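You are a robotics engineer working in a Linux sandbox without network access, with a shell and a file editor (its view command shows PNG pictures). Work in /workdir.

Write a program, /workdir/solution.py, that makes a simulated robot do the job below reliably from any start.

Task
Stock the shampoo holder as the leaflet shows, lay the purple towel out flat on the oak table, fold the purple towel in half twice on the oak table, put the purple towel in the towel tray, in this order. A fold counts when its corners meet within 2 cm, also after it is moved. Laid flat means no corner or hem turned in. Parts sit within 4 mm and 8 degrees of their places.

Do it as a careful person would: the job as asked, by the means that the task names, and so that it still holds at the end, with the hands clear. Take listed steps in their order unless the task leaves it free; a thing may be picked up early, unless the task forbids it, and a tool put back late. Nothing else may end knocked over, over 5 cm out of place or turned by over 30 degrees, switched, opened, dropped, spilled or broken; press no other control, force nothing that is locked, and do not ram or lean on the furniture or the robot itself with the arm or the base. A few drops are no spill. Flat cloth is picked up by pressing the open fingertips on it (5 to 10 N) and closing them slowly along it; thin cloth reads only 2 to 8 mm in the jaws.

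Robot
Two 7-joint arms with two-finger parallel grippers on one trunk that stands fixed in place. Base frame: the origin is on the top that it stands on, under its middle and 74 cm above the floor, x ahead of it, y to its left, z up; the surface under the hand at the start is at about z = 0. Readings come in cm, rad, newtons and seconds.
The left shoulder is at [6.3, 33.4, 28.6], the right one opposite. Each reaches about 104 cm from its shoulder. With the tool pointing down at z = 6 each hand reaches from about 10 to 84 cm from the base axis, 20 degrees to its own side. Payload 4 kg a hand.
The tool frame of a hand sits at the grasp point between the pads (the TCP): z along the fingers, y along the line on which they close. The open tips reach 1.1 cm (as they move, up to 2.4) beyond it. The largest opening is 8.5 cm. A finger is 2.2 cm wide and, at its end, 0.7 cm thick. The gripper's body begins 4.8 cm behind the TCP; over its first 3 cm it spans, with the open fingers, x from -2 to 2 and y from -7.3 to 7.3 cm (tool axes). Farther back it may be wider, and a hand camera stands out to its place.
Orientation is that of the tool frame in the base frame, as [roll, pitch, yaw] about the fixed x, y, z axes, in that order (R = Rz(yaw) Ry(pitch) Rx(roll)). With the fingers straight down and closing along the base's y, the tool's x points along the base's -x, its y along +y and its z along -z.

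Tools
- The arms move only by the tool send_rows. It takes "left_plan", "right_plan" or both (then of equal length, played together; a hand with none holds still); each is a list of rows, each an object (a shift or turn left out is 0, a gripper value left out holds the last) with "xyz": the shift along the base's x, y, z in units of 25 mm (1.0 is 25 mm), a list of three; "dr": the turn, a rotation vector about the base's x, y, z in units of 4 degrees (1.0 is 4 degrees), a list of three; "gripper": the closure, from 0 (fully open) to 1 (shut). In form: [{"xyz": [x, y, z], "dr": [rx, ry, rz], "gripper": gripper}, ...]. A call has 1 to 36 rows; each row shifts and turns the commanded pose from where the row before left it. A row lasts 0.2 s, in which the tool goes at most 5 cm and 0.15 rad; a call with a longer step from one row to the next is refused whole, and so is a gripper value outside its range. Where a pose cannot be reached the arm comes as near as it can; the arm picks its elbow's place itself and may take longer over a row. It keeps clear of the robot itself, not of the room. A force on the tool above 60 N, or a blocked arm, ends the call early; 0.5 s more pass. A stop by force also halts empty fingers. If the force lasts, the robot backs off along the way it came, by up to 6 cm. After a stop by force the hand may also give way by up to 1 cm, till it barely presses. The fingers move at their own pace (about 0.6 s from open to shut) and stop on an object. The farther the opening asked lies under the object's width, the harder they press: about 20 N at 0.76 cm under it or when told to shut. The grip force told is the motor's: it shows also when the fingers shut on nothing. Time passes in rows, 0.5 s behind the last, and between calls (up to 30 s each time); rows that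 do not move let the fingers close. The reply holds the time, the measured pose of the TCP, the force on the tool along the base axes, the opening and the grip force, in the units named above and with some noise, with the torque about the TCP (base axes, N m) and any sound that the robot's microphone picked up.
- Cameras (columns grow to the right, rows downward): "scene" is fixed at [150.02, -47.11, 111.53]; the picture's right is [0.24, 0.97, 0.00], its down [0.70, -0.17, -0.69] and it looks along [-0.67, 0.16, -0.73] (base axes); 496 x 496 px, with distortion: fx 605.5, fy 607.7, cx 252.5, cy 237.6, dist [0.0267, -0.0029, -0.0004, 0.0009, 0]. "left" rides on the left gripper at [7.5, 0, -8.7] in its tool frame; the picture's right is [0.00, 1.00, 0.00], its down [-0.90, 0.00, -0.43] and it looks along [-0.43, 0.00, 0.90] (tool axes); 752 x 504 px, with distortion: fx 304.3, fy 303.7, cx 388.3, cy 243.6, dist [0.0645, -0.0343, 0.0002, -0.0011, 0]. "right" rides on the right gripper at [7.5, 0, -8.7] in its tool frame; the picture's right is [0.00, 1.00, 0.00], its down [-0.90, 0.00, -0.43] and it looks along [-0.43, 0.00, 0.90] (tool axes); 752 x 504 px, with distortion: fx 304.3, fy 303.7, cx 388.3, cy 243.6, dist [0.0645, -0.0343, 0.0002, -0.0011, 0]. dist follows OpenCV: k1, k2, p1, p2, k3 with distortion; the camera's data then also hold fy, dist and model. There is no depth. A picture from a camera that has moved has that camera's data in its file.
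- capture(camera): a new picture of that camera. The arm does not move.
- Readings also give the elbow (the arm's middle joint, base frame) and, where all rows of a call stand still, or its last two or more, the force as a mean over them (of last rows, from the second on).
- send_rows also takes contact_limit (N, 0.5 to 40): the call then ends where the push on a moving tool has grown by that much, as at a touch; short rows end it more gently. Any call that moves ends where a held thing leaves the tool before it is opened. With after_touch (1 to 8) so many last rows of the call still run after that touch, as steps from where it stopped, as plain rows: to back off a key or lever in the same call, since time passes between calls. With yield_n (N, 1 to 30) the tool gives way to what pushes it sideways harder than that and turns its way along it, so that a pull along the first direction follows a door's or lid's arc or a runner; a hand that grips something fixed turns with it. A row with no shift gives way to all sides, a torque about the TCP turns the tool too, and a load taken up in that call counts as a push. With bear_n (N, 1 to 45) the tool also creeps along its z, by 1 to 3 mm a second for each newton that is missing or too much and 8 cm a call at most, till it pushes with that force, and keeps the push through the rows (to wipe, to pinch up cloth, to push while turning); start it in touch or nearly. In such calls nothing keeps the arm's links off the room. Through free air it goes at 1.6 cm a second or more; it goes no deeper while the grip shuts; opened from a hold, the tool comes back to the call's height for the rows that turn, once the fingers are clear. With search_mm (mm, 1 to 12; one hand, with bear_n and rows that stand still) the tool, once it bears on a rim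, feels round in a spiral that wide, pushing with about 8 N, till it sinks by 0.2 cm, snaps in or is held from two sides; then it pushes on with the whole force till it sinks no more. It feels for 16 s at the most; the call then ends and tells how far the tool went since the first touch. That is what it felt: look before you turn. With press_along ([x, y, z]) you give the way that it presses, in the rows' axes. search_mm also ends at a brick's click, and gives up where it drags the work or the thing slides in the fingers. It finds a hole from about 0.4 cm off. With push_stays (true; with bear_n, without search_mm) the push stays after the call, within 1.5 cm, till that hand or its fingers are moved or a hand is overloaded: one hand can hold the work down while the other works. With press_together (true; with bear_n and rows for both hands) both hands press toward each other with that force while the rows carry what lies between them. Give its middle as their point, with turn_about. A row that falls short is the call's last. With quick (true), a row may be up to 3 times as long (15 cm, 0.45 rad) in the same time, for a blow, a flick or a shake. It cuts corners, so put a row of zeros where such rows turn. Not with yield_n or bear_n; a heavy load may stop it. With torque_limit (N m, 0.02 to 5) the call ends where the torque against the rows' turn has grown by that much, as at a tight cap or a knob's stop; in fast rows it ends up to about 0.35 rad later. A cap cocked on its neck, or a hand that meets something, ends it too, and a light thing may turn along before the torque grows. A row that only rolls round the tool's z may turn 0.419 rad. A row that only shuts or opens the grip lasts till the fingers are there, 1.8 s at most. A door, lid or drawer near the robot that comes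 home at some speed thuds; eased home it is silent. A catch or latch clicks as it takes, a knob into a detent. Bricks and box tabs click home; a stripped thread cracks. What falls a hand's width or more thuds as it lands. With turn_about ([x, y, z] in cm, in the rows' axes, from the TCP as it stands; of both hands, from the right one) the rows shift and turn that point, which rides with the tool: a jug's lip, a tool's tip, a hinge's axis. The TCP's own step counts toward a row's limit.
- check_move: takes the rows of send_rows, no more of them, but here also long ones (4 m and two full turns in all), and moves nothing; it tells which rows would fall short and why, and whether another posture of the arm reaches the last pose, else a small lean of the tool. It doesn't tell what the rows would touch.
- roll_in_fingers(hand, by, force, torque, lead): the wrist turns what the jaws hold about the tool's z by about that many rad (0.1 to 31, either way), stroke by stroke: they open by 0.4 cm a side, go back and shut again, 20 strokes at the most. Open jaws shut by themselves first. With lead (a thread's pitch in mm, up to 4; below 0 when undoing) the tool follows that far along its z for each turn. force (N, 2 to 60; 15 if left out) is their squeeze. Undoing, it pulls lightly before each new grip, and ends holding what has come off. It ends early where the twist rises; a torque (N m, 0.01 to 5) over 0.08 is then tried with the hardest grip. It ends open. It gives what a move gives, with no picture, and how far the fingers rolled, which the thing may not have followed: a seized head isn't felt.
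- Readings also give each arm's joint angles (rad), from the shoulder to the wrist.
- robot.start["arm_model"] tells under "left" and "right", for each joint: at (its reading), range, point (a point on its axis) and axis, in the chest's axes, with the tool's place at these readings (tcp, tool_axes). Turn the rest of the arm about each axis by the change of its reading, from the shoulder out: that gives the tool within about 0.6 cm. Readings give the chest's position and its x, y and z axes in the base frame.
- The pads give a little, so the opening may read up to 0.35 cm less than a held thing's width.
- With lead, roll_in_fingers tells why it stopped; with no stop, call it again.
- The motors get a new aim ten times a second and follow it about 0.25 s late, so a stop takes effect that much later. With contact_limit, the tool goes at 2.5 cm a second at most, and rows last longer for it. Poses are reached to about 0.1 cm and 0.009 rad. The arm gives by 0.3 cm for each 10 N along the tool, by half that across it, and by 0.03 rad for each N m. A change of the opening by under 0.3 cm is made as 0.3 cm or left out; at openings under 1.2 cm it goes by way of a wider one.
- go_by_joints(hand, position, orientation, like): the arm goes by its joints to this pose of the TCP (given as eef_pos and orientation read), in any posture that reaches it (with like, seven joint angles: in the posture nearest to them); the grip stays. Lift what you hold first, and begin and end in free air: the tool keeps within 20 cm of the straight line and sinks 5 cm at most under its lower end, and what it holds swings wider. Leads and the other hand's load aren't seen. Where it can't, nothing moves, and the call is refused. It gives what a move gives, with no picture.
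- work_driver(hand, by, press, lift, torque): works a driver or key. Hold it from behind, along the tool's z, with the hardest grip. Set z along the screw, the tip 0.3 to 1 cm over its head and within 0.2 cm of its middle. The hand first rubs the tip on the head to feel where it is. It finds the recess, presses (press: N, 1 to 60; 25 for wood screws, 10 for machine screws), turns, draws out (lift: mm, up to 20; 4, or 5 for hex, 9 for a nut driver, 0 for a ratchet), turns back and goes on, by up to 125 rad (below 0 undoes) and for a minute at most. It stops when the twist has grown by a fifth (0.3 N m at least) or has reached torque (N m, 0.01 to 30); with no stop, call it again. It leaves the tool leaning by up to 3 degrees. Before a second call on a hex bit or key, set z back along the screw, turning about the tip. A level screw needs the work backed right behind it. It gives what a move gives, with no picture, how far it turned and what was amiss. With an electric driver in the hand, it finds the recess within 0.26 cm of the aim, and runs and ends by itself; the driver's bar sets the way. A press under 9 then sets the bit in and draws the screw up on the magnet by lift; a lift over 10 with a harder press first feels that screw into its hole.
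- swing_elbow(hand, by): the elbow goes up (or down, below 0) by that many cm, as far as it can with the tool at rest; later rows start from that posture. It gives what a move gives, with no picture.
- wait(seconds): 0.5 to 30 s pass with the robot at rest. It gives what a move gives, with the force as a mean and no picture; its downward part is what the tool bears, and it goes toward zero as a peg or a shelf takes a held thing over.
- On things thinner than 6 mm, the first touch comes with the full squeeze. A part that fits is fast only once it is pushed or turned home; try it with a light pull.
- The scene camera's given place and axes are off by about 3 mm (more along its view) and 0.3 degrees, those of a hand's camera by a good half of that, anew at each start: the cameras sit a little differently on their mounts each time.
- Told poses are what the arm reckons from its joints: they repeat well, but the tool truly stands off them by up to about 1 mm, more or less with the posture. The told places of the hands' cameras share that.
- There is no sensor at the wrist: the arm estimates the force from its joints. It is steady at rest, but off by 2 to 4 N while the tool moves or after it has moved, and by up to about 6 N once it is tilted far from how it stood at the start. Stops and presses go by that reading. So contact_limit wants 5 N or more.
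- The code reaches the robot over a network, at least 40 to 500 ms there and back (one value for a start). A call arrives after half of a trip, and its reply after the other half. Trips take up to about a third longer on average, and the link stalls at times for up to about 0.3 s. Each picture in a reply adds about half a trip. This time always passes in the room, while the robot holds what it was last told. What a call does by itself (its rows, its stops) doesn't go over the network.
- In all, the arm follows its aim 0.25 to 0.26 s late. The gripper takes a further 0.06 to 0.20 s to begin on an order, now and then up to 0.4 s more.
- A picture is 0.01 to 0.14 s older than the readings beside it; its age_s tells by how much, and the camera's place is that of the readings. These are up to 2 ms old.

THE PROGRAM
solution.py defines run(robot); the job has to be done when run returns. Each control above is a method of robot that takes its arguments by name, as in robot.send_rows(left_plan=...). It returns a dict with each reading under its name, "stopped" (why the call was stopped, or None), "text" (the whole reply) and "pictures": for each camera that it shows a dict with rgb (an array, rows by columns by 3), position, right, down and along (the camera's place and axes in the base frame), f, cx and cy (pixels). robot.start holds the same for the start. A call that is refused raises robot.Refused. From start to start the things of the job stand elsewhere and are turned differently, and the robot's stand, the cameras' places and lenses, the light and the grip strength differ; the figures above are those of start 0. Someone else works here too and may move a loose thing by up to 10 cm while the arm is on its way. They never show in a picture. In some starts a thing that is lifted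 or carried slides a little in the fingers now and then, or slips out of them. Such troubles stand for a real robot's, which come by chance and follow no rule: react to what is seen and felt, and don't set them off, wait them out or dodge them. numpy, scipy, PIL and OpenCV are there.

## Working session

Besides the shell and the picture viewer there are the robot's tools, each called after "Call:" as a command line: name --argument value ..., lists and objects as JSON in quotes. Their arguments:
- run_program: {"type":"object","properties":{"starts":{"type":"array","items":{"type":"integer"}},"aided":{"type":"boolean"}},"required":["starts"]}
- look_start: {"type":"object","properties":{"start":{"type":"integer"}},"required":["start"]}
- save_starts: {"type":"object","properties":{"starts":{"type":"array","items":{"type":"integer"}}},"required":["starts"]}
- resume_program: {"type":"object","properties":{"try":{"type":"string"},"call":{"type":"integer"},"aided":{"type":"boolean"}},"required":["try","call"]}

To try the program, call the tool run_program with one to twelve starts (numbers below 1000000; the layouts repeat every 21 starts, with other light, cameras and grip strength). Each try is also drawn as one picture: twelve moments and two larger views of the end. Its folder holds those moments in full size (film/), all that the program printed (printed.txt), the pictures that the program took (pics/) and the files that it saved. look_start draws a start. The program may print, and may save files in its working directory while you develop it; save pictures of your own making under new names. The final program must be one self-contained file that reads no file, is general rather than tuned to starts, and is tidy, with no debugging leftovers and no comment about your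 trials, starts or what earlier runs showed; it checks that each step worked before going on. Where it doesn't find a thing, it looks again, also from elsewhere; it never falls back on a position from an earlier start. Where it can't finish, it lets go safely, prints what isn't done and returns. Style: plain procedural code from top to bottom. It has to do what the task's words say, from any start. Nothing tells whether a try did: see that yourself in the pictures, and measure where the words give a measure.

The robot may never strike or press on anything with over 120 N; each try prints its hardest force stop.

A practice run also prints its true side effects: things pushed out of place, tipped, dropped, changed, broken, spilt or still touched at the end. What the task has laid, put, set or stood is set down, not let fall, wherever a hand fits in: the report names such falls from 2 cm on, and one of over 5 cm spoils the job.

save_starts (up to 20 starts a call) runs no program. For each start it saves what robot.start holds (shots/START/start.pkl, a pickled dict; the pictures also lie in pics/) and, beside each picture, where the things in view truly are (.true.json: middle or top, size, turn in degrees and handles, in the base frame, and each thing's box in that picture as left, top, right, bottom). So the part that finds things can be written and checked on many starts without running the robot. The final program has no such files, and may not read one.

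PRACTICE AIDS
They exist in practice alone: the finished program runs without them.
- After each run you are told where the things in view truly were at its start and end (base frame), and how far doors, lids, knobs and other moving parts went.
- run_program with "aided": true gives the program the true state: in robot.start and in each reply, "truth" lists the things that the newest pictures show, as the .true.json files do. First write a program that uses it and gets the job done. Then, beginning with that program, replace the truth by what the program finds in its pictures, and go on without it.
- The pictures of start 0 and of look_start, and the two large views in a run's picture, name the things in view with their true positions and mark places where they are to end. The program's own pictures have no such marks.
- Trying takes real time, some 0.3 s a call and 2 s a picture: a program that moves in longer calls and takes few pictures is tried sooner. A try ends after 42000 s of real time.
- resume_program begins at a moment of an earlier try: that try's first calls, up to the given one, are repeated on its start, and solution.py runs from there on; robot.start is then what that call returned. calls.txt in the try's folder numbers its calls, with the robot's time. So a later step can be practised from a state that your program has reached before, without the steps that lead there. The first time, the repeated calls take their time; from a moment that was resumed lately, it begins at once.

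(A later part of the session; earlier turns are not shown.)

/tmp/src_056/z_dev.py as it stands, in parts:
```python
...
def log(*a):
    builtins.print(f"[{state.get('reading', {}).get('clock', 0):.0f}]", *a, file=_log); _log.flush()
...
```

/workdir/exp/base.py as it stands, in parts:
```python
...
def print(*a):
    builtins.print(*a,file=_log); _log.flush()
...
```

```bash
cd /workdir; cat > f1all.py <<'E'
import re,sys,glob,numpy as np
T=lambda l:np.array(eval(re.search(r'T (\[\[.*?\]\])',l)[1])); f=lambda x:' '.join(f'{a:5.1f}' for a in np.ravel(x)); R=[]
for d in sorted(sum((glob.glob(f'runs/{a}_*') for a in sys.argv[1:]),[])):
    try: L=open(d+'/log.txt').read().split('\n')
    except: continue
    for i,l in enumerate(L):
        if 'plan F1' not in l: continue
        seg=L[i:i+60]; j=next((k for k,x in enumerate(seg) if '] towel [' in x and ' T [[' in x),None)
        if j is None: continue
        seg=seg[:j+1]; pin=[x for x in seg if 'pinch' in x]; la=[x for x in seg if 'laid' in x and ' T [[' in x]
        if len(pin)!=2 or len(la)!=1 or any('TROUBLE' in x for x in seg): continue
        try: C0=T([x for x in L[:i] if '] towel [' in x][-1])
        except: continue
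        C1=T(seg[-1]); CL=T(la[0])
        w=np.array(eval(re.findall(r'\[[-\d., ]+\]',pin[0])[2])); w/=np.linalg.norm(w); A=np.array([[w[1],-w[0]],w])
        for _ in range(2):
            P=C0[:,:2]@A.T; P-=P.mean(0); o=[int(np.argmax(P@s)) for s in ((1,1),(1,-1),(-1,-1),(-1,1))]
            g=np.array([A@(C1[t,:2]-C1[b,:2]) for t,b in ((o[1],o[0]),(o[2],o[3]))])
            gl=np.array([A@(CL[t,:2]-C0[b,:2]) for t,b in ((o[1],o[0]),(o[2],o[3]))])
            if gl[:,0].sum()>=0: break
            A[0]*=-1
        bl=np.array([A@(CL[b,:2]-C0[b,:2]) for b in (o[0],o[3])]); b1=np.array([A@(C1[b,:2]-C0[b,:2]) for b in (o[0],o[3])])
        tp=np.array([A@(C1[t,:2]-CL[t,:2]) for t in (o[1],o[2])])
        sk=np.linalg.norm(C0[o[0],:2]-C0[o[2],:2])-np.linalg.norm(C0[o[1],:2]-C0[o[3],:2])
        R.append((d[5:8],d.split('start')[1],*g.ravel(),*gl.ravel(),*bl[:,1],*b1[:,1],*tp[:,1],sk,C0[o[0],2],C0[o[3],2],C0[o[1],2],C0[o[2],2],CL[o[1],2],CL[o[2],2]))
import pickle; pickle.dump(R,open('/tmp/f1.pkl','wb'))
for b in sorted({r[0] for r in R}):
    X=np.array([r[2:] for r in R if r[0]==b],float)
    print(b,len(X),'goal u,v far u,v',f(X[:,:4].mean(0)),'sd',f(X[:,:4].std(0)),'| laid',f(X[:,4:8].mean(0)),'| bottom at laid',f(X[:,8:10].mean(0)),'sd',f(X[:,8:10].std(0)))
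print('goal u v, far u v | laid goal u v, far u v | bottom@laid g f | bottom after g f | top spring g f | diag skew | z0 bottom g f top g f | z laid')
for r in sorted((r for r in R if r[0]>='055'),key=lambda r:r[5]): print(r[0],r[1],f(r[2:6]),'|',f(r[6:10]),'|',f(r[10:12]),'|',f(r[12:14]),'|',f(r[14:16]),'|',f(r[16]),'|',f(r[17:21]),'|',f(r[21:]))
E
python3 f1all.py 04? 05?
```

```text
055 23 goal u,v far u,v   0.8  -0.5   1.4   0.6 sd   0.3   1.5   0.5   1.7 | laid   0.9  -3.0   1.4  -3.0 | bottom at laid   0.4  -0.6 sd   0.5   0.6
056 23 goal u,v far u,v   1.0  -0.3   1.5   0.8 sd   0.3   0.6   0.3   0.8 | laid   1.0  -2.8   1.5  -3.1 | bottom at laid   0.3  -0.5 sd   0.7   0.7
goal u v, far u v | laid goal u v, far u v | bottom@laid g f | bottom after g f | top spring g f | diag skew | z0 bottom g f top g f | z laid
055 156   1.3  -6.8   1.4  -5.9 |   0.5  -2.9   1.1  -2.7 |   1.0   0.5 |  -0.7   2.6 |  -4.6  -0.6 |   1.3 |   0.4   0.9   0.9   1.1 |   2.9   2.6
055 151   0.6  -0.2   0.9  -0.8 |   0.7  -2.9   1.2  -3.0 |   0.3   0.3 |   0.2  -0.1 |   2.9   2.1 |  -0.1 |   1.0   0.9   0.4   0.3 |   1.5   1.0
056 159   1.1  -0.8   1.4  -0.1 |   1.5  -2.9   1.5  -3.2 |   0.7  -0.6 |   0.2  -0.9 |   2.3   2.2 |  -0.2 |   1.2   1.0   0.3   0.5 |   1.6   3.0
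056 165   0.7   0.3   1.0  -0.1 |   0.9  -2.9   0.9  -3.0 |  -0.1   0.1 |  -0.3  -0.6 |   2.9   2.3 |  -0.2 |   0.3   0.3   0.3   0.3 |   1.2   1.4
056 160   0.8  -0.4   1.0  -0.1 |  -0.1  -2.7   1.2  -2.7 |  -0.3  -0.7 |  -0.5  -1.8 |   1.8   0.8 |  -0.6 |   0.3   0.6   1.4   1.4 |   3.5   2.9
055 152   0.7   0.3   1.4  -0.1 |   0.9  -2.2   1.6  -2.9 |   0.0  -0.2 |  -0.1  -0.9 |   2.4   2.0 |   0.3 |   1.5   0.3   0.3   0.7 |   1.1   1.4
055 163   0.9  -0.3   1.1  -0.0 |   1.0  -3.2   0.9  -3.0 |   0.4   0.0 |  -0.6   0.1 |   2.3   3.2 |  -0.5 |   0.3   0.4   0.3   0.3 |   1.2   1.3
056 175   0.7  -1.2   1.1   0.1 |   1.0  -2.9   1.5  -3.1 |  -0.1  -0.5 |  -0.2  -0.8 |   1.4   2.4 |   0.8 |   0.4   0.3   1.5   1.9 |   2.8   3.6
055 149   0.3  -0.5   0.7   0.1 |   0.6  -3.1   0.6  -3.0 |   1.1  -0.7 |   1.2  -1.4 |   3.8   1.7 |   0.3 |   0.3   0.3   0.9   1.0 |   1.8   2.8
055 148   0.9  -0.8   1.9   0.2 |   0.7  -3.1   2.1  -3.1 |   1.4  -0.9 |  -0.4  -0.8 |   1.9   2.5 |   0.5 |   0.3   0.3   0.6   0.7 |   2.6   2.9
056 175   0.7  -0.4   0.6   0.2 |   1.1  -2.7   0.9  -3.2 |  -0.3   0.2 |  -0.5   0.3 |   1.9   3.7 |   0.3 |   0.3   0.3   1.2   0.3 |   2.9   1.8
055 163   0.4  -0.3   1.2   0.3 |   0.4  -2.9   0.9  -3.3 |   0.0  -0.2 |  -0.2  -0.2 |   2.4   3.4 |  -0.3 |   1.1   0.3   0.7   0.3 |   1.2   1.2
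056 157   0.6  -0.0   2.0   0.3 |   1.2  -3.1   1.8  -3.4 |   2.2  -1.9 |   2.0  -2.9 |   5.0   0.8 |  -0.4 |   1.3   1.1   0.3   0.3 |   3.1   1.5
056 165   0.6   0.6   1.4   0.3 |   1.1  -2.5   1.4  -2.9 |  -0.3  -0.2 |  -0.2  -1.4 |   2.9   1.9 |  -0.3 |   1.3   0.4   0.5   0.3 |   1.3   1.5
055 154   1.3  -0.9   1.8   0.4 |   1.4  -3.3   1.4  -3.0 |   0.6  -0.6 |   0.5  -1.2 |   2.9   2.2 |   0.4 |   0.3   0.3   0.3   1.5 |   1.4   3.0
056 167   1.1  -0.0   1.3   0.4 |   1.6  -2.8   1.6  -3.0 |   0.5  -0.1 |  -0.3  -0.9 |   2.4   2.5 |  -0.1 |   0.3   0.3   0.3   0.7 |   1.8   3.0
056 166   0.9  -0.5   1.4   0.4 |   1.0  -2.4   1.3  -2.8 |   0.2   0.0 |   0.1  -0.6 |   2.0   2.6 |   0.4 |   0.7   0.3   1.2   0.3 |   3.1   1.3
056 182   1.1  -1.2   1.8   0.5 |   0.7  -2.9   1.4  -3.2 |   0.4  -0.9 |  -0.1  -0.6 |   1.6   3.1 |   1.2 |   0.8   0.9   0.9   0.3 |   1.6   1.3
055 150   0.7  -0.8   1.3   0.5 |   0.8  -3.4   1.0  -3.4 |   0.4  -0.8 |   0.3  -0.4 |   2.8   3.5 |   0.8 |   0.4   1.1   0.3   0.3 |   1.5   1.3
055 152   0.7   0.3   0.9   0.5 |   1.0  -2.5   0.7  -2.4 |   0.1  -0.0 |  -0.2   0.1 |   2.6   3.0 |  -1.3 |   1.3   1.5   0.8   0.3 |   1.4   2.4
055 148   0.6   0.2   1.6   0.5 |   0.5  -3.4   2.9  -3.2 |  -0.0  -0.7 |  -0.0  -0.3 |   3.6   3.5 |   0.2 |   0.3   0.3   0.6   0.3 |   4.0   2.4
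056 158   0.7  -0.5   1.4   0.6 |   0.7  -2.7   1.7  -3.0 |  -0.3  -1.2 |  -0.9  -1.0 |   1.3   2.6 |   0.9 |   0.3   0.6   1.3   0.3 |   2.9   1.6
056 159   1.1  -0.3   1.8   0.6 |   0.9  -3.5   1.5  -3.6 |   0.5  -1.1 |   0.4  -1.0 |   3.6   3.2 |   0.5 |   0.7   0.9   0.6   0.3 |   2.5   1.2
056 176   1.2  -1.6   1.6   0.6 |   1.4  -3.0   1.6  -3.2 |   0.4  -0.5 |   0.1  -0.4 |   1.5   3.4 |   0.4 |   0.4   0.4   1.5   0.7 |   2.7   1.8
056 176   1.1  -0.5   1.5   0.6 |   1.6  -3.0   1.8  -3.1 |   0.4  -0.9 |   0.5  -1.9 |   3.0   1.9 |  -0.6 |   0.3   0.3   0.3   0.9 |   1.5   3.4
055 153   1.0  -1.5   2.4   0.7 |   1.2  -3.3   2.5  -3.0 |   1.4  -1.2 |   1.2  -1.5 |   3.0   2.2 |  -0.1 |   1.6   0.5   0.3   0.4 |   1.7   2.7
055 147   0.5  -0.1   1.5   0.7 |   0.6  -2.8   1.2  -2.9 |  -0.2  -0.1 |  -0.1  -0.0 |   2.7   3.6 |  -0.8 |   1.3   1.0   0.3   0.3 |   1.3   1.3
055 156   0.9  -0.8   1.3   0.7 |   0.6  -2.9   1.3  -2.7 |   0.0  -1.3 |  -0.1  -1.6 |   2.0   1.8 |  -0.2 |   0.3   0.3   1.5   1.4 |   3.6   2.9
056 167   0.9  -0.1   1.5   0.9 |   0.7  -2.5   1.2  -3.2 |   0.4  -0.8 |  -0.4  -0.8 |   2.0   3.3 |  -0.0 |   1.2   0.5   0.7   0.3 |   3.8   1.2
055 149   1.2  -0.5   1.1   1.0 |   1.1  -3.0   2.2  -3.1 |   0.9  -0.7 |   0.8  -1.9 |   3.3   2.2 |  -0.3 |   0.3   0.3   0.5   0.9 |   2.2   3.5
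055 154   1.2  -0.5   1.9   1.0 |   0.8  -3.3   1.6  -3.4 |   0.2  -0.9 |  -0.0  -0.7 |   2.7   3.6 |   0.5 |   0.3   0.3   0.3   0.3 |   1.1   1.3
056 157   0.9  -0.2   1.3   1.0 |   1.0  -3.0   0.8  -3.3 |   0.2  -0.3 |   0.1  -0.1 |   2.9   4.1 |   0.5 |   1.2   1.7   0.3   0.3 |   1.2   1.7
056 182   1.0   0.2   1.5   1.1 |   1.3  -2.8   1.0  -3.4 |   0.5  -0.8 |   0.6  -0.7 |   3.6   3.7 |   0.8 |   0.3   0.3   0.3   0.3 |   1.1   1.2
055 152   0.9  -0.2   1.2   1.3 |   1.0  -2.7   0.9  -3.0 |   0.4  -0.8 |  -0.3  -0.9 |   2.1   3.4 |  -0.1 |   0.3   0.9   0.3   0.3 |   1.1   1.3
056 166   1.5   0.7   1.9   1.5 |  -0.3  -2.4   1.8  -2.4 |  -1.6  -0.6 |  -2.1  -0.1 |   1.0   3.8 |  -0.1 |   0.6   1.6   0.8   0.3 |   3.8   1.2
055 147   0.8  -0.5   1.2   1.6 |   0.7  -3.2   1.0  -3.0 |   0.1  -0.9 |   0.1  -0.8 |   2.8   3.8 |   0.0 |   1.1   0.8   0.3   0.4 |   1.3   1.5
056 176   0.9   0.1   1.5   1.6 |  -0.2  -2.9   1.7  -3.5 |   0.4   0.9 |   0.4   1.3 |   3.4   6.4 |  -0.4 |   0.3   0.3   1.0   0.3 |   3.8   1.3
056 160   1.0  -0.3   2.0   1.7 |   1.1  -2.5   2.3  -2.8 |   0.8   0.4 |   0.7  -0.3 |   2.9   4.2 |  -0.3 |   0.3   0.3   1.2   1.6 |   3.4   3.5
055 161   0.7  -0.2   0.5   1.7 |   0.5  -3.0   1.5  -3.1 |   0.2  -1.7 |   0.2  -1.8 |   3.0   3.1 |   0.3 |   0.3   0.3   0.6   1.5 |   1.5   2.9
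055 147   1.1  -0.0   0.7   1.8 |   1.2  -2.8   1.8  -2.9 |   0.1  -1.3 |   0.2  -1.3 |   3.0   3.4 |  -0.4 |   1.4   0.4   0.3   0.7 |   1.3   3.5
055 153   1.1  -0.1   1.6   2.0 |   1.5  -3.2   1.5  -3.0 |   0.5  -1.1 |   0.1  -1.2 |   3.3   3.8 |  -0.6 |   0.3   0.3   0.3   1.3 |   1.6   1.8
056 162   1.7  -0.5   1.9   2.0 |   1.9  -2.8   1.8  -3.3 |   0.9   0.4 |   0.7  -0.2 |   3.0   5.1 |   0.8 |   1.4   0.8   0.3   0.3 |   1.6   1.5
056 162   1.6  -0.3   1.7   2.4 |   1.7  -3.1   1.6  -3.1 |   0.5  -2.0 |   0.5  -2.1 |   3.3   3.4 |   0.4 |   0.5   0.9   0.3   0.3 |   1.7   1.2
055 161   0.8  -0.3   2.2   2.5 |   0.8  -3.0   1.5  -3.1 |   0.1   0.2 |  -0.3   0.5 |   2.5   6.1 |   0.5 |   0.3   0.3   0.4   0.6 |   1.4   2.7
056 166   1.3   1.1   1.2   2.8 |   1.7  -2.3   1.1  -2.5 |   0.1  -1.6 |  -0.0  -1.2 |   3.4   4.1 |   0.2 |   0.5   1.6   0.4   0.3 |   1.8   1.3
055 156   0.9   2.1   1.9   3.5 |   1.3  -3.0   1.9  -2.5 |   1.1  -0.1 |   1.2  -0.1 |   6.3   6.0 |   0.5 |   0.3   1.2   1.0   1.3 |   3.1   3.5
```

```bash
cd /workdir; grep -il "stroke\|wipe\|nudge" runs/*/log.txt | sed 's/_start.*//' | sort | uniq -c; ls exp; ls *.py | tr '\n' ' '; grep -ih -A1 "stroke" runs/05[0-5]*/log.txt | cut -c1-260 | head -30
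```

```text
      4 runs/055
      9 runs/056
base.py
e1.py
e10.py
e11.py
e2.py
e3.py
e4.py
e5.py
e6.py
e7.py
e8.py
e9.py
h1.py
h2.py
h3.py
h4.py
k0.py
k1.py
k10.py
k11.py
k12.py
k13.py
k14.py
k2.py
k3.py
k4.py
k5.py
k6.py
k7.py
k8.py
k9.py
m1.py
n1.py
p1.py
q0.py
q1.py
r1.py
r2.py
s1.py
s2.py
s3.py
t1.py
ca.py carry.py cb.py cc.py cev.py cfit.py colstat.py crop.py cshow.py cv.py dev.py f1all.py fa.py fb.py fit4.py fit5.py fit6.py fit7.py flat.py fm.py fold.py fold1.py la.py lib0.py maps.py mock.py mont.py pa.py pairs.py ra.py res.py seq.py sh.py solution.py sv.py t_col.py t_core.py t_dim.py t_dim2.py t_dim3.py t_elb.py t_f.py t_f2.py t_h.py t_hand.py t_hold.py t_hold2.py t_hold3.py t_k4.py t_k9.py t_leaf.py t_ly.py t_nad.py t_or.py t_pl.py t_pl2.py t_see.py t_see2.py t_slide.py t_sp.py t_sv.py t_sv2.py t_tr.py t_tw.py t_tw2.py t_tw3.py t_v.py tab.py trayp.py tw.py worlds.py [1346] STROKE [0.0, 0.8] [1.65, 1.28]
[1346] touch right [0.0, 0.0] 5.3
--
[1103] STROKE [-0.5, 0.8] [1.66, 1.43]
[1103] touch left [0.0, 0.0] 3.7
--
[1150] STROKE [-0.1, 0.1] [1.66, 1.62]
[1174]    shot 120 right call 542
--
[662] STROKE [2.0, 0.7] [2.24, 1.19]
[662] touch right [0.0, 0.0] 3.3
--
[707] STROKE [1.4, -0.3] [2.05, 1.35]
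[707] touch right [0.0, 0.0] 3.5
--
[750] STROKE [0.5, -0.1] [1.8, 1.57]
[750] touch right [0.0, 0.0] 3.7
--
[794] STROKE [1.5, -0.3] [2.39, 1.67]
[794] touch right [0.0, 0.0] 3.4
--
[846] STROKE [0.2, 0.0] [1.97, 1.86]
[846] TROUBLE the corners do not meet in the tray
```

```bash
cd /workdir; cat src/d_view.py
```

```text
# ---------------------------------------------------------------- measuring how the corners meet
# A folded towel's "ways" are the unit vectors toward its open end and its open side.

# Near an open corner each layer is a slab. It may be shifted, sloped, skewed and bent by usual amounts.
SLAB = np.array([(u, v, z) for z in (0.24, -0.24) for u, v in ((0, 0), (0, -2.2), (0, -9), (-9, -9), (-9, 0), (-2.2, 0))])
SLAB_EDGES = np.array([(0, 1, 7, 6), (1, 2, 8, 7), (0, 5, 11, 6), (5, 4, 10, 11)])
SLAB_TERMS = np.c_[np.ones(12), -SLAB[:, :2] / 2.2, np.maximum(-SLAB[:, :2] / 2.2 - 1, 0)]
SLAB_CHANGES = np.array([amount * np.outer(SLAB_TERMS[:, term], np.eye(3)[axis]) for amount, term, axis in
                         ((1.2, 0, 0), (1.2, 0, 1), (0.35, 0, 2), (0.3, 1, 2), (0.3, 2, 2), (0.1, 1, 1), (0.1, 2, 0),
                          (0.15, 3, 2), (0.15, 4, 2))])
# For two and for four layers, from the lowest up: the usual shift of each in those amounts, and how firmly it is expected.
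# The outer layers, which go round the second fold, end short of the inner ones; the lowest layer lies nearly flat.
USUAL = {2: [(1.0, 0.3, -2.4), (0.0, 0.5, 1.0)], 4: [(0.2, 0.15, -2.6), (0.95, 0.1, -0.9), (0.95, 0.25, 0.6), (0.1, 0.1, 2.6)]}
FIRMNESS = {2: [(1, 1, 2, 2, 2, 0.3, 0.3, 2, 2), (1, 1, 0.3, 0.2, 0.2, 0.3, 0.3, 0.2, 0.2)],
            4: [(1, 1, 5, 10, 10, 0.3, 0.3, 10, 10)] + [(1.5, 1.5, 1, 1, 1, 0.3, 0.3, 1, 1)] * 2 + [(0.7, 0.7, 1, 1, 1, 0.3, 0.3, 1, 1)]}
PATCH = 62
AIMS = np.array([tool(heading, tilt, roll) for heading in HEADINGS for tilt in np.arange(-1.0, 0.7, 0.2) for roll in (-0.4, 0, 0.4)])
LENS = np.array([(0, 1, 0), (-0.9, 0, -0.43), (-0.43, 0, 0.9)])


def own_ways(ways):
    """The towel's axes as last seen, pointing like the given ones."""
    axes = direction(world['towel'][2] + np.arange(4) * np.pi / 2)
    return axes[np.argmax(ways @ axes.T, 1)]


def corner_of(outline, ways):
    """Where the rim lines that face these two ways meet."""
    centre, reach = world['towel'][:2], ((outline - world['towel'][:2]) @ ways.T).max(0)
    rims = [rim_point(outline, centre + (reach[1 - k] - 4) * ways[1 - k], ways[k]) for k in (0, 1)]
    return centre + ((rims - centre) * ways).sum(1) @ ways


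def look_from(eye, target):
    """A view of a point from a given place, by whichever hand gets there."""
    x, y, z = (((target - eye) @ AIMS) @ LENS.T).T
    rotations = AIMS[(abs(x) < 0.8 * z) & (y > -0.5 * z) & (y < 0)]
    positions, scores = eye - rotations @ CAMERA, []
    for hand in HANDS:
        gap = np.minimum(slack(hand, positions, rotations), clearance(hand, (positions, rotations), OPEN, alone=True) - 1.5)
        gap = np.minimum(gap, positions[:, 2] - 5)
        twist = abs(posture(hand, positions, rotations)[4] - posture(hand, *pose(hand))[4])
        effort = 0.5 * twist + rotations[:, 2, 2] + 0.05 * length(positions - pose(hand)[0])
        scores.append(np.where(gap > 0, 2 * np.minimum(gap, 1.5) - effort, -np.inf))
    if not np.isfinite(scores).any():
        raise Trouble('no viewpoint is within reach')
    side, best = np.unravel_index(np.argmax(scores), np.shape(scores))
    park(HANDS[1 - side])
    travel(HANDS[side], (positions[best], rotations[best]), OPEN)
    log('   view', tt())
    return look(HANDS[side])


def corner_patch(view, origin, axes):
    """A view's square round the open corner, as maps (edges across rows, edges across columns, weight, cloth),
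    and the matrix that projects into it from the corner's own axes."""
    view = dict(view, usable=view['usable'].copy())
    for x, y, yaw, half_x, half_y, _, top in blocks['tray']:
        if length(view['position'][:2] - (x, y)) < length(view['position'][:2] - origin[:2]) + 12 and length(origin[:2] - (x, y)) < 16:
            rim = placed(np.array([x, y, yaw]), rectangle((2 * half_x + 0.3, 2 * half_y + 0.3)))
            blank_out(view, np.vstack([at_height(rim, 0.0), at_height(rim, top + 0.1)]))
    centre = np.round(project(view, origin))
    rgb, usable, purple = [cv2.getRectSubPix(view[layer].astype(np.float32), (2 * PATCH + 1,) * 2, tuple(centre.tolist()))
                           for layer in ('rgb', 'usable', 'cloth')]
    weight = usable * np.clip((PATCH - 2 - np.hypot(*np.mgrid[-PATCH:PATCH + 1, -PATCH:PATCH + 1])) / 35, 0, 1)
    maps = []
    for axis, line in enumerate(((11, 1), (1, 11))):
        step = length(np.diff(np.log(rgb + 6), axis=axis, append=0))
        step -= ndimage.median_filter(step, line)
        crest = step >= ndimage.maximum_filter1d(step, 3, axis=axis)
        maps.append(weight * crest * cv2.dilate(purple, np.ones((5, 5))) * np.tanh(np.maximum(step - 0.01, 0) / 0.08))
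    cloth = np.minimum(usable * (2 * purple - 1), weight * (2 * purple - 1))
    probes = np.array(list(itertools.product((-4, -1, 2), (-4, -1, 2), (-2, 0, 2), (1,))), float)
    points = origin + probes[:, :3] @ axes
    depths = (points - view['position']) @ view['axes'][2:].T
    pixels = np.c_[project(view, points) - centre + PATCH, np.ones(len(points))]
    return np.array(maps + [weight, cloth], np.float32), np.linalg.lstsq(probes, pixels * depths, rcond=None)[0]


def slabs(guess):
    """A guess has a row of changes for each layer, then two rows for small shifts of the pictures."""
    return SLAB + np.tensordot(guess[:-2], SLAB_CHANGES, 1)


def draw_slabs(guess, matrices):
    """The slabs' faces, numbered, as each view would show them; the views lie one below the other."""
    points = slabs(guess).reshape(-1, 3) @ matrices[:, :3] + matrices[:, 3:]
    pixels = points[..., :2] / points[..., 2:] + 0.7 * guess[-2:, :len(matrices)].T[:, None]
    pixels = np.round(16 * pixels).astype(np.int32).reshape(len(matrices), -1, len(SLAB), 2)
    images = np.zeros((len(matrices), 2 * PATCH + 1, 2 * PATCH + 1), np.uint8)
    for image, outlines, edges in zip(images, pixels, pixels[:, :, SLAB_EDGES].copy()):
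        for layer in range(len(outlines)):
            for k, face in enumerate([*edges[layer], outlines[layer, :6]]):
                cv2.fillConvexPoly(image, face, 3 * layer + k // 2 + 1, shift=4)
    return np.concatenate(images)


def slab_judge(patches, bands):
    """A score for guesses: it gains by each seen edge that a drawn one lies near, and loses by drawn ones that are not seen."""
    *edges, weight, cloth = np.concatenate([maps for maps, _ in patches], 1)
    matrices = np.array([matrix for _, matrix in patches])
    kernels = [[np.ones(np.roll((band, 1), axis), np.uint8) for band in bands] for axis in (0, 1)]
    unseen = [np.maximum(weight - sum(cv2.dilate(edge, kernel) for kernel in own), 0) for edge, own in zip(edges, kernels)]
    crests = [(np.flatnonzero(edge), edge[edge > 0]) for edge in edges]

    def score(guess):
        faces = draw_slabs(guess, matrices)
        total = 0.12 * np.vdot(cloth, faces > 0)
        for axis, (cells, strengths) in enumerate(crests):
            drawn = (faces != np.roll(faces, -1, axis)).view(np.uint8)
            total += sum(cv2.dilate(drawn, kernel).ravel()[cells] for kernel in kernels[axis]) @ strengths / 2
            total -= 0.25 * np.vdot(unseen[axis], drawn)
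        return total / len(patches)
    return score


def oddness(guess):
    """What a guess loses by being unusual, and by layers that pass through each other."""
    layers = len(guess) - 2
    changes = guess[:-2] - np.pad(USUAL[layers], ((0, 0), (0, 6)))
    overlap = np.maximum(0.45 - np.diff(slabs(guess)[:, 0, 2]), 0).sum()
    return np.vdot(FIRMNESS[layers], changes ** 2) + (guess[-2:] ** 2).sum() + 100 * overlap


def anneal(guess, judge, heat, stride, steps=300):
    best, (rows, count) = judge(guess) - oddness(guess), guess.shape
    for step in range(steps):
        trial, (turn, row) = guess.copy(), divmod(step, rows - 1)
        trial[row + (row == rows - 2) * (turn % 2)] += (random.normal(0, stride, count) * np.exp(random.uniform(-3, 0))
                                                        * (random.random(count) < 0.35))
        value = judge(trial) - oddness(trial)
        if value > best - heat * (1 - step / steps) * random.exponential():
            guess, best = trial, value
    return best, guess


def fit_slabs(patches, layers):
    """The guess that fits best, and how much its least seen layer adds to the score.

    Several guesses are annealed side by side, and take over single layers from each other."""
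    loose, close = slab_judge(patches, (3, 7)), slab_judge(patches, (1, 3))
    pool = []
    for _ in range(12):
        guess = np.pad(USUAL[layers] + random.normal(0, 0.6, (layers, 3)) * (1, 1, 0), ((0, 2), (0, 6)))
        pool.append(anneal(anneal(guess, loose, 0.6, 1.5)[1], close, 0.3, 1.0))
    for turn in range(18 * layers):
        index, layer = random.integers(len(pool)), turn % layers
        guess, trials = pool[index][1], []
        for source, row in [pair for _, donor in pool for pair in enumerate(donor[:-2])]:
            if length(row[:2] - guess[layer, :2]) > 0.25:
                trials.append(guess.copy())
                trials[-1][layer] = row if source == layer else np.r_[row[:2], guess[layer, 2], row[3:]]
        guess = max(trials, key=lambda trial: loose(trial) - oddness(trial) + random.normal(0, 1.6), default=guess)
        pool[index] = max(pool[index], anneal(guess, close, 0.3, 1.0), key=lambda fit: fit[0])
        pool.sort(key=lambda fit: -fit[0])
        if turn % 24 == 23:
            pool[-4:] = pool[:4]
    guess = max((anneal(guess, close, 0.1, 0.4, 600) for _, guess in pool[:3]), key=lambda fit: fit[0])[1]
    withdrawn = guess - 5 * np.eye(layers + 2)[:layers, :, None] * (np.arange(len(SLAB_CHANGES)) < 2)
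    return guess, close(guess) - max(map(close, withdrawn))


def measure_corners(corner, ways, layers):
    """Where the layers' corners lie along the towel's ways, from the lowest layer up, seen from above and from low angles."""
    in_tray = within(world['tray'], TRAY, corner) > 0
    origin, axes = at_height(corner - (1.2, 0.6) @ ways, 1.2 + 0.45 * in_tray), np.vstack([at_height(ways, 0.0), UP])
    patches, shots = [], []
    for azimuth, elevation in ((0.8, 1.55), (0.8, 1.05), (0.0, 0.5 + 0.15 * in_tray), (0.8, 0.55), (1.57, 0.45)):
        for rise in (0.0, 0.2):
            with suppress(Trouble):
                eye = origin + 18.5 * (at_height(np.cos(elevation + rise) * direction(azimuth), np.sin(elevation + rise)) @ axes)
                patches.append(corner_patch(look_from(eye, origin), origin, axes))
                shots.append(state['shots'])
                break
    if len(patches) < 2:
        raise Trouble("the towel's corners were not seen")
    guess, support = fit_slabs(patches, layers)
    corners = slabs(guess)[:, 0, :2]
    corners = log_corners(origin, axes, shots, corners, support)
    if support < 15 and layers == 4:
        raise Spoiled('not all corners are to be seen')
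    return corners


def widest_gap(corners):
    return length(corners[..., None, :] - corners[..., None, :, :]).max((-1, -2))
```

```bash
cd /workdir; cat > strokes.py <<'E'
import re,sys,glob,numpy as np
T=lambda l:np.array(eval(re.search(r'T (\[\[.*?\]\])',l)[1])); f=lambda x:' '.join(f'{a:5.1f}' for a in np.ravel(x))
for d in sorted(sum((glob.glob(f'runs/{a}_*') for a in sys.argv[1:]),[])):
    L=open(d+'/log.txt').read().split('\n')
    for i,l in enumerate(L):
        if 'STROKE' not in l or ' T [[' not in l: continue
        nx=next((x for x in L[i+1:i+12] if 'stroked' in x or 'TROUBLE' in x),'')
        if 'stroked' not in nx: print(d[5:],l[:60],nx[:60]); continue
        m=re.match(r'\[(\d+)\] STROKE (\[.*?\]) (\S+) (\w+) (\[.*?\]) (\S+) (\[\[.*?\]\])',l); W=np.array(eval(m[7])); A,B=T(l),T(nx)
        if np.ptp(A[:,:2],axis=0).max()>10: continue
        o=np.argsort(A[:,2]); A,B=A[o],B[o]; P=(A[:,:2]-A[0,:2])@W.T; D=(B-A)[:,:2]@W.T
        g=lambda X:np.linalg.norm(X[:,None,:2]-X[None,:,:2],axis=-1).max()
        print(d[5:],m[1],'tray ' if A[0,2]>0.6 else 'table','z',m[3],'shift',f(eval(m[2])),'| u',f(P[:,0]),'du',f(D[:,0]),'| v',f(P[:,1]),'dv',f(D[:,1]),f'| {g(A):.2f} -> {g(B):.2f}',m[5])
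E
python3 strokes.py 056; for s in runs/055_*; do grep -A12 "STROKE" $s/log.txt | grep "STROKE\|touch\|pressed\|TRU\|stroked" | cut -c1-230; done | head -50; grep -h -B3 STROKE runs/055_*/log.txt | grep TRU | cut -c1-150
```

```text
056_start158 745 tray  z 2.1 shift   1.2  -0.5 | u   0.0   0.5   0.1  -1.6 du   0.0   0.0   0.0   0.9 | v   0.0  -0.4  -0.2  -0.1 dv   0.0   0.0   0.0  -0.3 | 2.11 -> 1.20 [-0.2, 0.0]
056_start158 801 tray  z 2.6 shift  -0.3  -1.5 | u   0.0   0.5   0.1  -0.7 du   0.0   0.0   0.0  -0.1 | v   0.0  -0.4  -0.2  -0.5 dv   0.0   0.0   0.0  -0.4 | 1.20 -> 1.39 [0.0, 0.0]
056_start158 810 tray  z 2.1 shift  -0.0   1.5 | u   0.0   0.5   0.1  -0.8 du   0.0   0.0   0.0   0.1 | v   0.0  -0.4  -0.2  -0.9 dv   0.0   0.0   0.6   1.3 | 1.39 -> 1.53 [0.0, 0.0]
056_start158 818 tray  z 2.35 shift   1.1  -1.0 | u   0.0   0.5   0.1  -0.8 du   0.0   0.0   0.0   0.4 | v   0.0  -0.4   0.4   0.4 dv   0.0   0.0   0.0  -0.4 | 1.53 -> 0.98 [-0.2, 0.0]
056_start182 [1118] STROKE [0.0, -1.4] 0.7 left [0.0, 0.0] 4.3 [[-0.736,  [1118] TROUBLE the right hand has no free way
056_start182 [1155] STROKE [0.0, -1.4] 0.7 left [0.0, 0.0] 4.5 [[-0.734,  [1155] TROUBLE the right hand has no free way
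[1346] STROKE [0.0, 0.8] [1.65, 1.28]
[1346] touch right [0.0, 0.0] 5.3
[1103] STROKE [-0.5, 0.8] [1.66, 1.43]
[1103] touch left [0.0, 0.0] 3.7
[1150] STROKE [-0.1, 0.1] [1.66, 1.62]
[662] STROKE [2.0, 0.7] [2.24, 1.19]
[662] touch right [0.0, 0.0] 3.3
[707] STROKE [1.4, -0.3] [2.05, 1.35]
[707] touch right [0.0, 0.0] 3.5
[750] STROKE [0.5, -0.1] [1.8, 1.57]
[750] touch right [0.0, 0.0] 3.7
[794] STROKE [1.5, -0.3] [2.39, 1.67]
[794] touch right [0.0, 0.0] 3.4
[846] STROKE [0.2, 0.0] [1.97, 1.86]
      TRU 2.02 u   0.2   1.4   1.0   0.2 v   1.2   0.1   0.2  -0.8 z   0.7   1.4   2.0   2.5
      TRU 1.80 u   0.2   1.4   1.1   0.6 v   1.0  -0.3   0.1   0.1 z   0.7   1.3   1.8   2.7
      TRU 1.72 u   0.3   1.4   0.9   0.3 v   0.6  -0.7   0.3   0.2 z   0.7   1.3   1.9   2.6
      TRU 2.13 u  -0.0   1.2   1.0  -0.9 v   0.3   0.2   0.6   0.4 z   0.7   1.3   1.8   2.5
      TRU 2.28 u  -1.1   0.7   1.1  -0.7 v  -0.2  -0.2   0.3   0.4 z   0.7   1.0   1.4   2.4
      TRU 2.55 u  -1.3   0.6   1.2  -0.1 v  -0.1  -0.1   0.3   0.5 z   0.7   0.9   1.2   2.2
      TRU 2.51 u  -1.3   0.6   1.2   0.1 v  -0.5  -0.5   0.0   0.4 z   0.7   0.8   1.2   2.1
      TRU 2.20 u   1.1   1.2   0.9  -1.0 v   0.8   0.3   0.6   0.0 z   0.7   1.5   2.0   2.6
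```

```bash
cd /workdir; grep -B14 -A4 "did not arrive" runs/056_start158/log.txt | grep -v " shot " | cut -c1-330; echo; grep -m1 -B14 -A14 "no free way" runs/056_start158/log.txt | cut -c1-250
```

```text
[568]    elbow [-1.4, -9.8, 1.7] [-0.7, -5.3, 0.5] 1.4
[568]    view T [[45.9, -15.6, 2.5], [45.5, -16.7, 1.3], [45.3, -16.7, 0.8], [44.7, -16.0, 0.3]] open 0.26 top 3.8 gaps 01:1.2 32:0.9 03:1.3 12:0.2 02:1.3 13:1.1
[571]    view T [[45.9, -15.6, 2.5], [45.5, -16.7, 1.3], [45.3, -16.7, 0.8], [44.7, -16.0, 0.3]] open 0.26 top 3.8 gaps 01:1.2 32:0.9 03:1.3 12:0.2 02:1.3 13:1.1
[571] CORNERS table 
      EST 1.29 u   0.4   1.2   1.2   0.2 v   1.0   0.6   0.6  -0.1 support 59 shots [66, 67, 68, 69]
      TRU 1.26 u   0.5   1.2   1.2   0.2 v   1.0   0.5   0.3  -0.2 z   0.3   0.8   1.3   2.5
[593] tray [68.01, 45.57, 1.57] [68.22, 45.33, 1.58] 0.96 [[68.0, 45.5, 1.1], ('tilt', 0), ('foot_top_z', [0.0, 2.2])]
[593] plan carry 8.7 [[1.0, 0.01], [0.01, -1.0]]
[599]    elbow [5.9, -10.0, 1.7] [3.3, -4.5, 0.4] 1.3
[605]    elbow [-4.8, -13.2, 2.9] [-1.2, -4.9, 0.3] 1.9
[608]    > 314 left hand out of reach, approached as far as the arm can: row 9 (row 9: joint 1 at its end (1 is at the shoulder); short by 1.5 cm and 0.07 rad)
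[608] TROUBLE the left hand did not arrive
[609]    > 315 left hand out of reach, approached as far as the arm can: row 1
[609]    elbow [-18.9, -16.2, 17.2] [-18.2, -16.1, 15.6] 1.1
[616]    elbow [-3.9, -23.6, 7.6] [0.5, -5.9, 0.5] 2.3

[1086]    laid [0.4, 0.64] T [[19.6, 59.2, 0.9], [32.7, 40.9, 1.7], [32.4, 10.3, 1.1], [14.4, 24.7, 0.3]] open 0.41 top 2.7 gaps 01:22.5 32:23.1 03:34.9 12:30.6 02:50.5 13:24.4
[1103]    elbow [-8.9, 9.4, 1.2] [-5.1, 6.1, 0.5] 1.4
[1103]    shot 106 left call 537
[1111]    shot 107 right call 541
[1113]    shot 108 right call 543
[1114]    shot 109 right call 545
[1114] towel [24.39, 32.71, 1.58] [47.8, 19.34] area 0.455 4 T [[15.4, 56.3, 1.8], [33.7, 40.1, 1.8], [33.8, 9.7, 1.3], [14.3, 24.3, 0.3]] open 0.46 top 2.6 gaps 01:24.4 32:24.4 03:32.0 12:30.4 02:50.1 13:25.0
[1114] sizes [[11.93, 14.84], [6.21, 7.63]] 0.557 tray -39.11
[1114] STAGE 0
[1114] tips [(0.23, [34.1, 9.3]), (0.77, [34.4, 40.2]), (0.32, [14.8, 56.0]), (0.87, [14.5, 24.3]), (0.31, [20.7, 17.7])]
[1114] pairs [(0.28, [34.1, 9.3], [34.4, 40.2]), (0.16, [14.8, 56.0], [14.5, 24.3])] 1.5
[1124]    shot 110 right call 550
[1124] pinch right [15.2, 25.9] [0.91, -0.41] tilt -0.0 shift -0.25 1.0
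[1135]    shut True -0.1 0.59 [-2.2, -1.5, 1.4]
[1135] TROUBLE the left hand has no free way
[1135]    laid [0.59] T [[15.4, 56.2, 1.8], [33.7, 40.1, 1.8], [33.7, 9.6, 1.3], [17.2, 23.2, 0.8]] open 0.44 top 2.6 gaps 01:24.4 32:21.4 03:33.0 12:30.5 02:50.1 13:23.6
[1156]    shot 111 right call 561
[1156] towel [24.39, 32.74, 1.59] [47.11, 19.34] area 0.453 1 T [[15.0, 55.7, 1.8], [33.7, 40.3, 1.8], [34.3, 9.5, 1.3], [14.9, 24.0, 0.3]] open 0.46 top 2.7 gaps 01:24.2 32:24.2 03:31.7 12:30.8 02:50.1 13:24.9
[1156] sizes [[11.81, 14.14], [6.0, 7.1]] 0.562 tray -39.36
[1156] STAGE 0
[1156] tips [(0.23, [34.2, 9.4]), (0.9, [34.2, 40.6]), (0.34, [14.3, 56.0]), (0.8, [14.5, 23.8]), (0.26, [21.2, 17.3])]
[1156] pairs [(0.33, [34.2, 9.4], [34.2, 40.6]), (0.18, [14.3, 56.0], [14.5, 23.8]), (0.11, [14.3, 56.0], [21.2, 17.3])] 0.5
[1164]    shot 112 right call 565
[1164] pinch right [15.5, 25.5] [0.87, -0.5] tilt -0.0 shift -0.1 1.0
[1170]    shut True -0.1 0.4 [-1.0, 2.7, 1.2]
[1170] TROUBLE the left hand has no free way
[1170]    laid [0.4] T [[15.0, 55.7, 1.8], [33.7, 40.3, 1.8], [34.3, 9.5, 1.3], [17.4, 22.6, 1.0]] open 0.44 top 2.9 gaps 01:24.2 32:21.4 03:33.2 12:30.8 02:50.1 13:24.1
[1184]    elbow [3.3, 16.4, 2.9] [2.4, 6.3, 0.5] 2.0
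[1194]    shot 113 right call 577
```

```bash
cd /workdir; awk -F'[][]' '$2>=505 && $2<=560' runs/056_start182/log.txt | cut -c1-200; echo; awk -F'[][]' '$2>=1085 && $2<=1160' runs/056_start182/log.txt | cut -c1-200; sed -n '/def look_down/,$p' src/b_see.py | head -90
```

```text
[517]    shot 66 right call 268
[517] towel [36.87, -12.65, 0.64] [44.67, 13.9] area 0.503 1 T [[57.0, -5.2, 0.8], [57.1, -3.6, 2.2], [23.3, -29.6, 2.2], [21.6, -30.3, 0.7]] open 0.51 top 2.2 gaps 01:1.6 32:1.8 03:43.4 12:42.6 02:41
[517] sizes [[43.62, 44.28], [12.96, 12.83]] 0.917 tray -34.08
[517] STAGE 2
[521]    view T [[57.0, -5.2, 0.8], [57.1, -3.6, 2.2], [23.3, -29.6, 2.2], [21.6, -30.3, 0.7]] open 0.51 top 2.2 gaps 01:1.6 32:1.8 03:43.4 12:42.6 02:41.6 13:44.4
[521]    shot 67 right call 272
[521] TROUBLE the towel's corners were not seen
[534]    shot 68 right call 277
[534] towel [36.93, -12.77, 0.64] [44.13, 13.91] area 0.494 1 T [[57.0, -5.2, 0.8], [57.1, -3.6, 2.2], [23.3, -29.6, 2.2], [21.6, -30.3, 0.7]] open 0.51 top 2.2 gaps 01:1.6 32:1.8 03:43.4 12:42.6 02:4
[534] sizes [[43.08, 43.65], [12.83, 12.71]] 0.911 tray -34.16
[534] STAGE 2
[538]    view T [[57.0, -5.2, 0.8], [57.1, -3.6, 2.2], [23.3, -29.6, 2.2], [21.6, -30.3, 0.7]] open 0.51 top 2.2 gaps 01:1.6 32:1.8 03:43.4 12:42.6 02:41.6 13:44.4
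[538]    shot 69 right call 281
[538] TROUBLE the towel's corners were not seen
[548]    shot 70 right call 285
[548] towel [36.88, -12.73, 0.64] [44.12, 13.85] area 0.494 1 T [[57.0, -5.2, 0.8], [57.1, -3.6, 2.2], [23.3, -29.6, 2.2], [21.6, -30.3, 0.7]] open 0.51 top 2.2 gaps 01:1.6 32:1.8 03:43.4 12:42.6 02:4
[548] sizes [[43.19, 43.6], [12.86, 12.73]] 0.914 tray -34.11
[548] STAGE 2
[551]    view T [[57.0, -5.2, 0.8], [57.1, -3.6, 2.2], [23.3, -29.6, 2.2], [21.6, -30.3, 0.7]] open 0.51 top 2.2 gaps 01:1.6 32:1.8 03:43.4 12:42.6 02:41.6 13:44.4
[551]    shot 71 right call 289
[553]    view T [[57.0, -5.2, 0.8], [57.1, -3.6, 2.2], [23.3, -29.6, 2.2], [21.6, -30.3, 0.7]] open 0.51 top 2.2 gaps 01:1.6 32:1.8 03:43.4 12:42.6 02:41.6 13:44.4
[553]    shot 72 right call 292
[553] CORNERS half 
[553] plan F2 7.5

[1086]    elbow [4.8, 28.6, 11.9] [3.5, 5.0, 0.5] 2.6
[1091]    elbow [-2.9, -12.7, 1.2] [-1.4, -8.6, 0.6] 1.5
[1097]    shot 107 left call 525
[1097] towel [27.79, -2.72, 0.74] [44.65, 13.8] area 0.507 2 T [[39.3, 17.3, 1.1], [38.7, 16.5, 0.3], [7.5, -13.9, 0.3], [7.9, -12.1, 2.1]] open 0.52 top 2.1 gaps 01:1.0 32:1.8 03:43.0 12:43.6 02:44.5
[1097] sizes [[44.29, 44.24], [13.35, 13.25]] 0.932 tray -19.36
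[1097] STAGE 2
[1099]    view T [[39.3, 17.3, 1.1], [38.7, 16.5, 0.3], [7.5, -13.9, 0.3], [7.9, -12.1, 2.1]] open 0.52 top 2.1 gaps 01:1.0 32:1.8 03:43.0 12:43.6 02:44.5 13:42.0
[1099]    shot 108 left call 529
[1116]    view T [[39.3, 17.3, 1.1], [38.7, 16.5, 0.3], [7.5, -13.9, 0.3], [7.9, -12.1, 2.1]] open 0.52 top 2.1 gaps 01:1.0 32:1.8 03:43.0 12:43.6 02:44.5 13:42.0
[1116]    shot 109 right call 536
[1118]    view T [[39.3, 17.3, 1.1], [38.7, 16.5, 0.3], [7.5, -13.9, 0.3], [7.9, -12.1, 2.1]] open 0.52 top 2.1 gaps 01:1.0 32:1.8 03:43.0 12:43.6 02:44.5 13:42.0
[1118]    shot 110 right call 539
[1118] CORNERS half 
[1118] STROKE [0.0, -1.4] 0.7 left [0.0, 0.0] 4.3 [[-0.736, -0.677], [-0.677, 0.736]] T [[39.3, 17.3, 1.1], [38.7, 16.5, 0.3], [7.5, -13.9, 0.3], [7.9, -12.1, 2.1]] open 0.52 top 2.1 gaps 01:1.0 32:1.
[1118] TROUBLE the right hand has no free way
[1144]    shot 111 right call 546
[1144] towel [27.72, -2.63, 0.75] [44.16, 13.4] area 0.494 1 T [[39.3, 17.3, 1.1], [38.7, 16.5, 0.3], [7.5, -13.9, 0.3], [7.9, -12.1, 2.1]] open 0.52 top 2.1 gaps 01:1.0 32:1.8 03:43.0 12:43.6 02:44.5
[1144] sizes [[43.9, 43.66], [13.2, 13.03]] 0.945 tray -19.14
[1144] STAGE 2
[1149]    elbow [-11.7, 3.1, 2.2] [-5.3, 1.6, 0.4] 1.7
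[1149]    view T [[39.3, 17.3, 1.1], [38.7, 16.5, 0.3], [7.5, -13.9, 0.3], [7.9, -12.1, 2.1]] open 0.52 top 2.1 gaps 01:1.0 32:1.8 03:43.0 12:43.6 02:44.5 13:42.0
[1149]    shot 112 right call 551
[1152]    view T [[39.3, 17.3, 1.1], [38.7, 16.5, 0.3], [7.5, -13.9, 0.3], [7.9, -12.1, 2.1]] open 0.52 top 2.1 gaps 01:1.0 32:1.8 03:43.0 12:43.6 02:44.5 13:42.0
[1152]    shot 113 right call 554
[1155]    view T [[39.3, 17.3, 1.1], [38.7, 16.5, 0.3], [7.5, -13.9, 0.3], [7.9, -12.1, 2.1]] open 0.52 top 2.1 gaps 01:1.0 32:1.8 03:43.0 12:43.6 02:44.5 13:42.0
[1155]    shot 114 right call 557
[1155] CORNERS half 
      EST 1.62 u   1.7   0.3 v  -0.5   0.3 support 115 shots [112, 113, 114]
[1155] STROKE [0.0, -1.4] 0.7 left [0.0, 0.0] 4.5 [[-0.734, -0.679], [-0.679, 0.734]] T [[39.3, 17.3, 1.1], [38.7, 16.5, 0.3], [7.5, -13.9, 0.3], [7.9, -12.1, 2.1]] open 0.52 top 2.1 gaps 01:1.0 32:1.
[1155] TROUBLE the right hand has no free way
      EST 1.60 u   1.7   0.3 v  -0.5   0.3 support 126 shots [116, 117, 118]
def look_down(hand, target, height, **choices):
    """A view from straight above a point, taken from higher up or nearer by if need be."""
    inward = unit(SHOULDER[hand][:2] - target[:2])
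    for shift, rise in ((0, 0), (0, 6), (5, 0), (0, 14), (10, 6), (-8, 10), (20, 14)):
        goal = viewpoint(hand, target[:2] + shift * inward, height + rise, **choices)
        if goal is not None:
            travel(hand, goal, OPEN)
            return look(hand)
    raise Trouble('no viewpoint is within reach')


def look_over(target, across):
    """A view from high above a point, with the picture's short side along a given direction if that can be reached."""
    hand, headings = hand_near(target), across + np.array([0, 0.15, -0.15]) + np.array([[0], [np.pi]])
    for choices in (dict(headings=headings.ravel(), tilts=(-0.17, -0.3, 0.0)), {}):
        with suppress(Trouble):
            return look_down(hand, target, 43, **choices)
    park(hand)
    return look_down(other(hand), target, 43)
```

```bash
cd /workdir; cat dev.py; cat /tmp/ed.py; cat build.sh; grep -n "PARTS = " -A14 src/b_see.py; grep -n "def note" -A22 src/b_see.py | head -60
```

```text
import pickle,glob,sys,time
import os
_src=''.join(open('/workdir/src/'+f).read() for f in sorted(os.listdir('/workdir/src')) if f[0] in 'abcde' and f.endswith('.py'))
exec(_src)
from mont import mont
def log(*a): print(*a)
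def r1(v,n=1): return np.round(np.array(v,float),n).tolist()
TN={'shampoo bottle':'small shampoo bottle','rinse bottle':'small rinse bottle','tonic bottle':'scalp tonic bottle','mask tub':'small mask tub','scalp brush':'scalp brush'}
def shot(run,n):
    d=pickle.load(open(glob.glob(f'/workdir/runs/{run}*/shot{n:03d}.pkl')[0],'rb'))
    d['rgb']=cv2.imdecode(d['png'],1); state.clear(); state.update(d['state']); state['reading']=d['reading']
    world.clear(); world.update(d['world']); blocks.clear(); blocks.update(d['blocks']); frames.clear(); frames.update(d.get('frames',{})); stocked.clear(); stocked.update(d.get('stocked',()))
    v=digest(d['name'],d); v['raw']=d['rgb']; v['T']=d['truth']; return v
def show(v,pts=(),crop=None,scale=1,col=(0,0,255)):
    im=cv2.resize(v['raw'][...,::-1],None,fx=scale,fy=scale,interpolation=cv2.INTER_CUBIC)
    for p in project(v,np.array(pts)) if len(pts) else []: cv2.circle(im,tuple(np.round((p+0.5)*scale-0.5).astype(int).tolist()),1,col,-1)
    if crop is not None:
        c=project(v,np.array(crop[0],float))*scale; h=crop[1]*scale
        im=cv2.getRectSubPix(im,(2*h,2*h),(float(c[0]),float(c[1])))
    return im
exec('V = '+open('/workdir/src/z_dev.py').read().split('\nV = ')[1])
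def tt(): return None
import re
def sub(s, a, b):
    assert s.count(a) == 1, (s.count(a), a)
    return s.replace(a, b)
def swap(s, name, new):
    i = s.index('def %s(' % name); j = re.compile(r'\n\n\n(?=\S)|\Z').search(s, i).start()
    return s[:i] + new.strip('\n') + s[j:]
def cut(s, name):
    i = s.index('def %s(' % name); m = re.compile(r'\n\n\n(?=\S)|\Z').search(s, i)
    return s[:i] + s[m.end():], s[i:m.start()]
#!/bin/bash
cd /workdir; cat src/[a-e]_*.py src/z_dev.py "$@" > solution.py; python3 -m py_compile solution.py && wc -l solution.py
14:PARTS = {
15-    'shampoo bottle': dict(BOTTLE, colour='teal', seat=(-5.92, 3.58)),
16-    'rinse bottle': dict(BOTTLE, colour='pink', seat=(0.0, 3.58)),
17-    'tonic bottle': dict(BOTTLE, colour='green', seat=(5.92, 3.58)),
18-    'mask tub': dict(sections=[(2.3, 0.1, 3.1), (2.47, 3.1, 3.9)], coloured=(4.0,), crown=('yellow', 1),
19-                     grip=(4.9, 3.1), ring=(2.9, 2.2), settles=0.4, colour='yellow', seat=(-3.9, -2.88)),
20-    'scalp brush': dict(sections=[(2.55, 0.74, 1.34), (1.45, 1.34, 4.44)], coloured=(2.0, 4.0), crown=('orange', 0),
21-                        grip=(3.0, 3.7), ring=(3.05, 2.2), settles=0.5, colour='orange', seat=(3.9, -2.88)),
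22-}
23-# Range of hue in degrees and least saturation, in the plane of log(red / green) and log(blue / green).
24-COLOURS = {'teal': (150, 215, 0.35), 'pink': (-8, 36, 0.25), 'green': (-140, -102, 0.5),
25-           'yellow': (-101, -80, 0.45), 'orange': (-80, -30, 0.68), 'purple': (31, 90, 0.15)}
26-SURVEY = [(0.8, 44, 44, -0.55), (0.2, 50, 44, -0.55), (-0.45, 50, 44, -0.55), (-0.45, 46, 38, 0.0), (0.3, 46, 38, 0.0)]
27-SLIDE = np.eye(6)[:2]
28-CELL = 0.5
233:def note(name, place):
234-    """Records where a thing stands and the room that it takes."""
235-    place = world[name] = np.array(place, float)
236-
237-    def box(centre, size, top):
238-        return (*placed(place, centre), place[2], size[0] / 2, size[1] / 2, 0, top)
239-
240-    if name == 'holder':
241-        blocks[name] = [box((0, 0), HOLDER, PLATE)] + [(*seat(part), 0, 0, 0, *PARTS[part]['ring']) for part in PARTS]
242-        for part in stocked:
243-            note_part(part, upright(seat(part), PLATE))
244-    elif name == 'tray':
245-        rims = [box((side * (TRAY[0] / 2 - 0.3), 0), (0.6, TRAY[1]), 2.2) for side in (-1, 1)]
246-        blocks[name] = rims + [box((0, side * (TRAY[1] / 2 - 0.3)), (TRAY[0], 0.6), 2.2) for side in (-1, 1)]
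247-    elif name == 'leaflet':
248-        fronts = np.linspace(LEAFLET[1] / 2, LEAFLET_TOP[0], 9)[:-1]
249-        tops = np.linspace(0, LEAFLET_TOP[1], 9)[1:]
250-        blocks[name] = [box((0, (front - 6.0) / 2), (LEAFLET[0], front + 6.0), top) for front, top in zip(fronts, tops)]
251-        blocks[name].append(box((0, 0), LEAFLET, 2.0))
252-
253-
254:def note_part(name, frame):
255-    frames[name] = frame
256-    origin, axis = frame[0], frame[1][:, 2]
257-    sine = length(axis[:2])
258-    blocks[name] = [(*(origin + (bottom + top) / 2 * axis)[:2], bearing(axis), sine * (top - bottom) / 2, 0, radius + 0.1,
259-                     origin[2] + max(bottom * axis[2], top * axis[2]) + sine * radius + 0.3)
260-                    for radius, bottom, top in PARTS[name]['sections']]
261-
262-
263-def seat(name):
264-    return placed(world['holder'], PARTS[name]['seat'])
265-
266-
267-def upright(place, height=0.0):
268-    return at_height(place, height), np.eye(3)
269-
270-
271-def leaflet_card():
272-    x, foot, (back, top) = LEAFLET[0] / 2, LEAFLET[1] / 2, LEAFLET_TOP
273-    return np.array([(x, foot, 0), (-x, foot, 0), (-x, back, top), (x, back, top)])
274-
275-
276-def bare_and_covered(views):
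```

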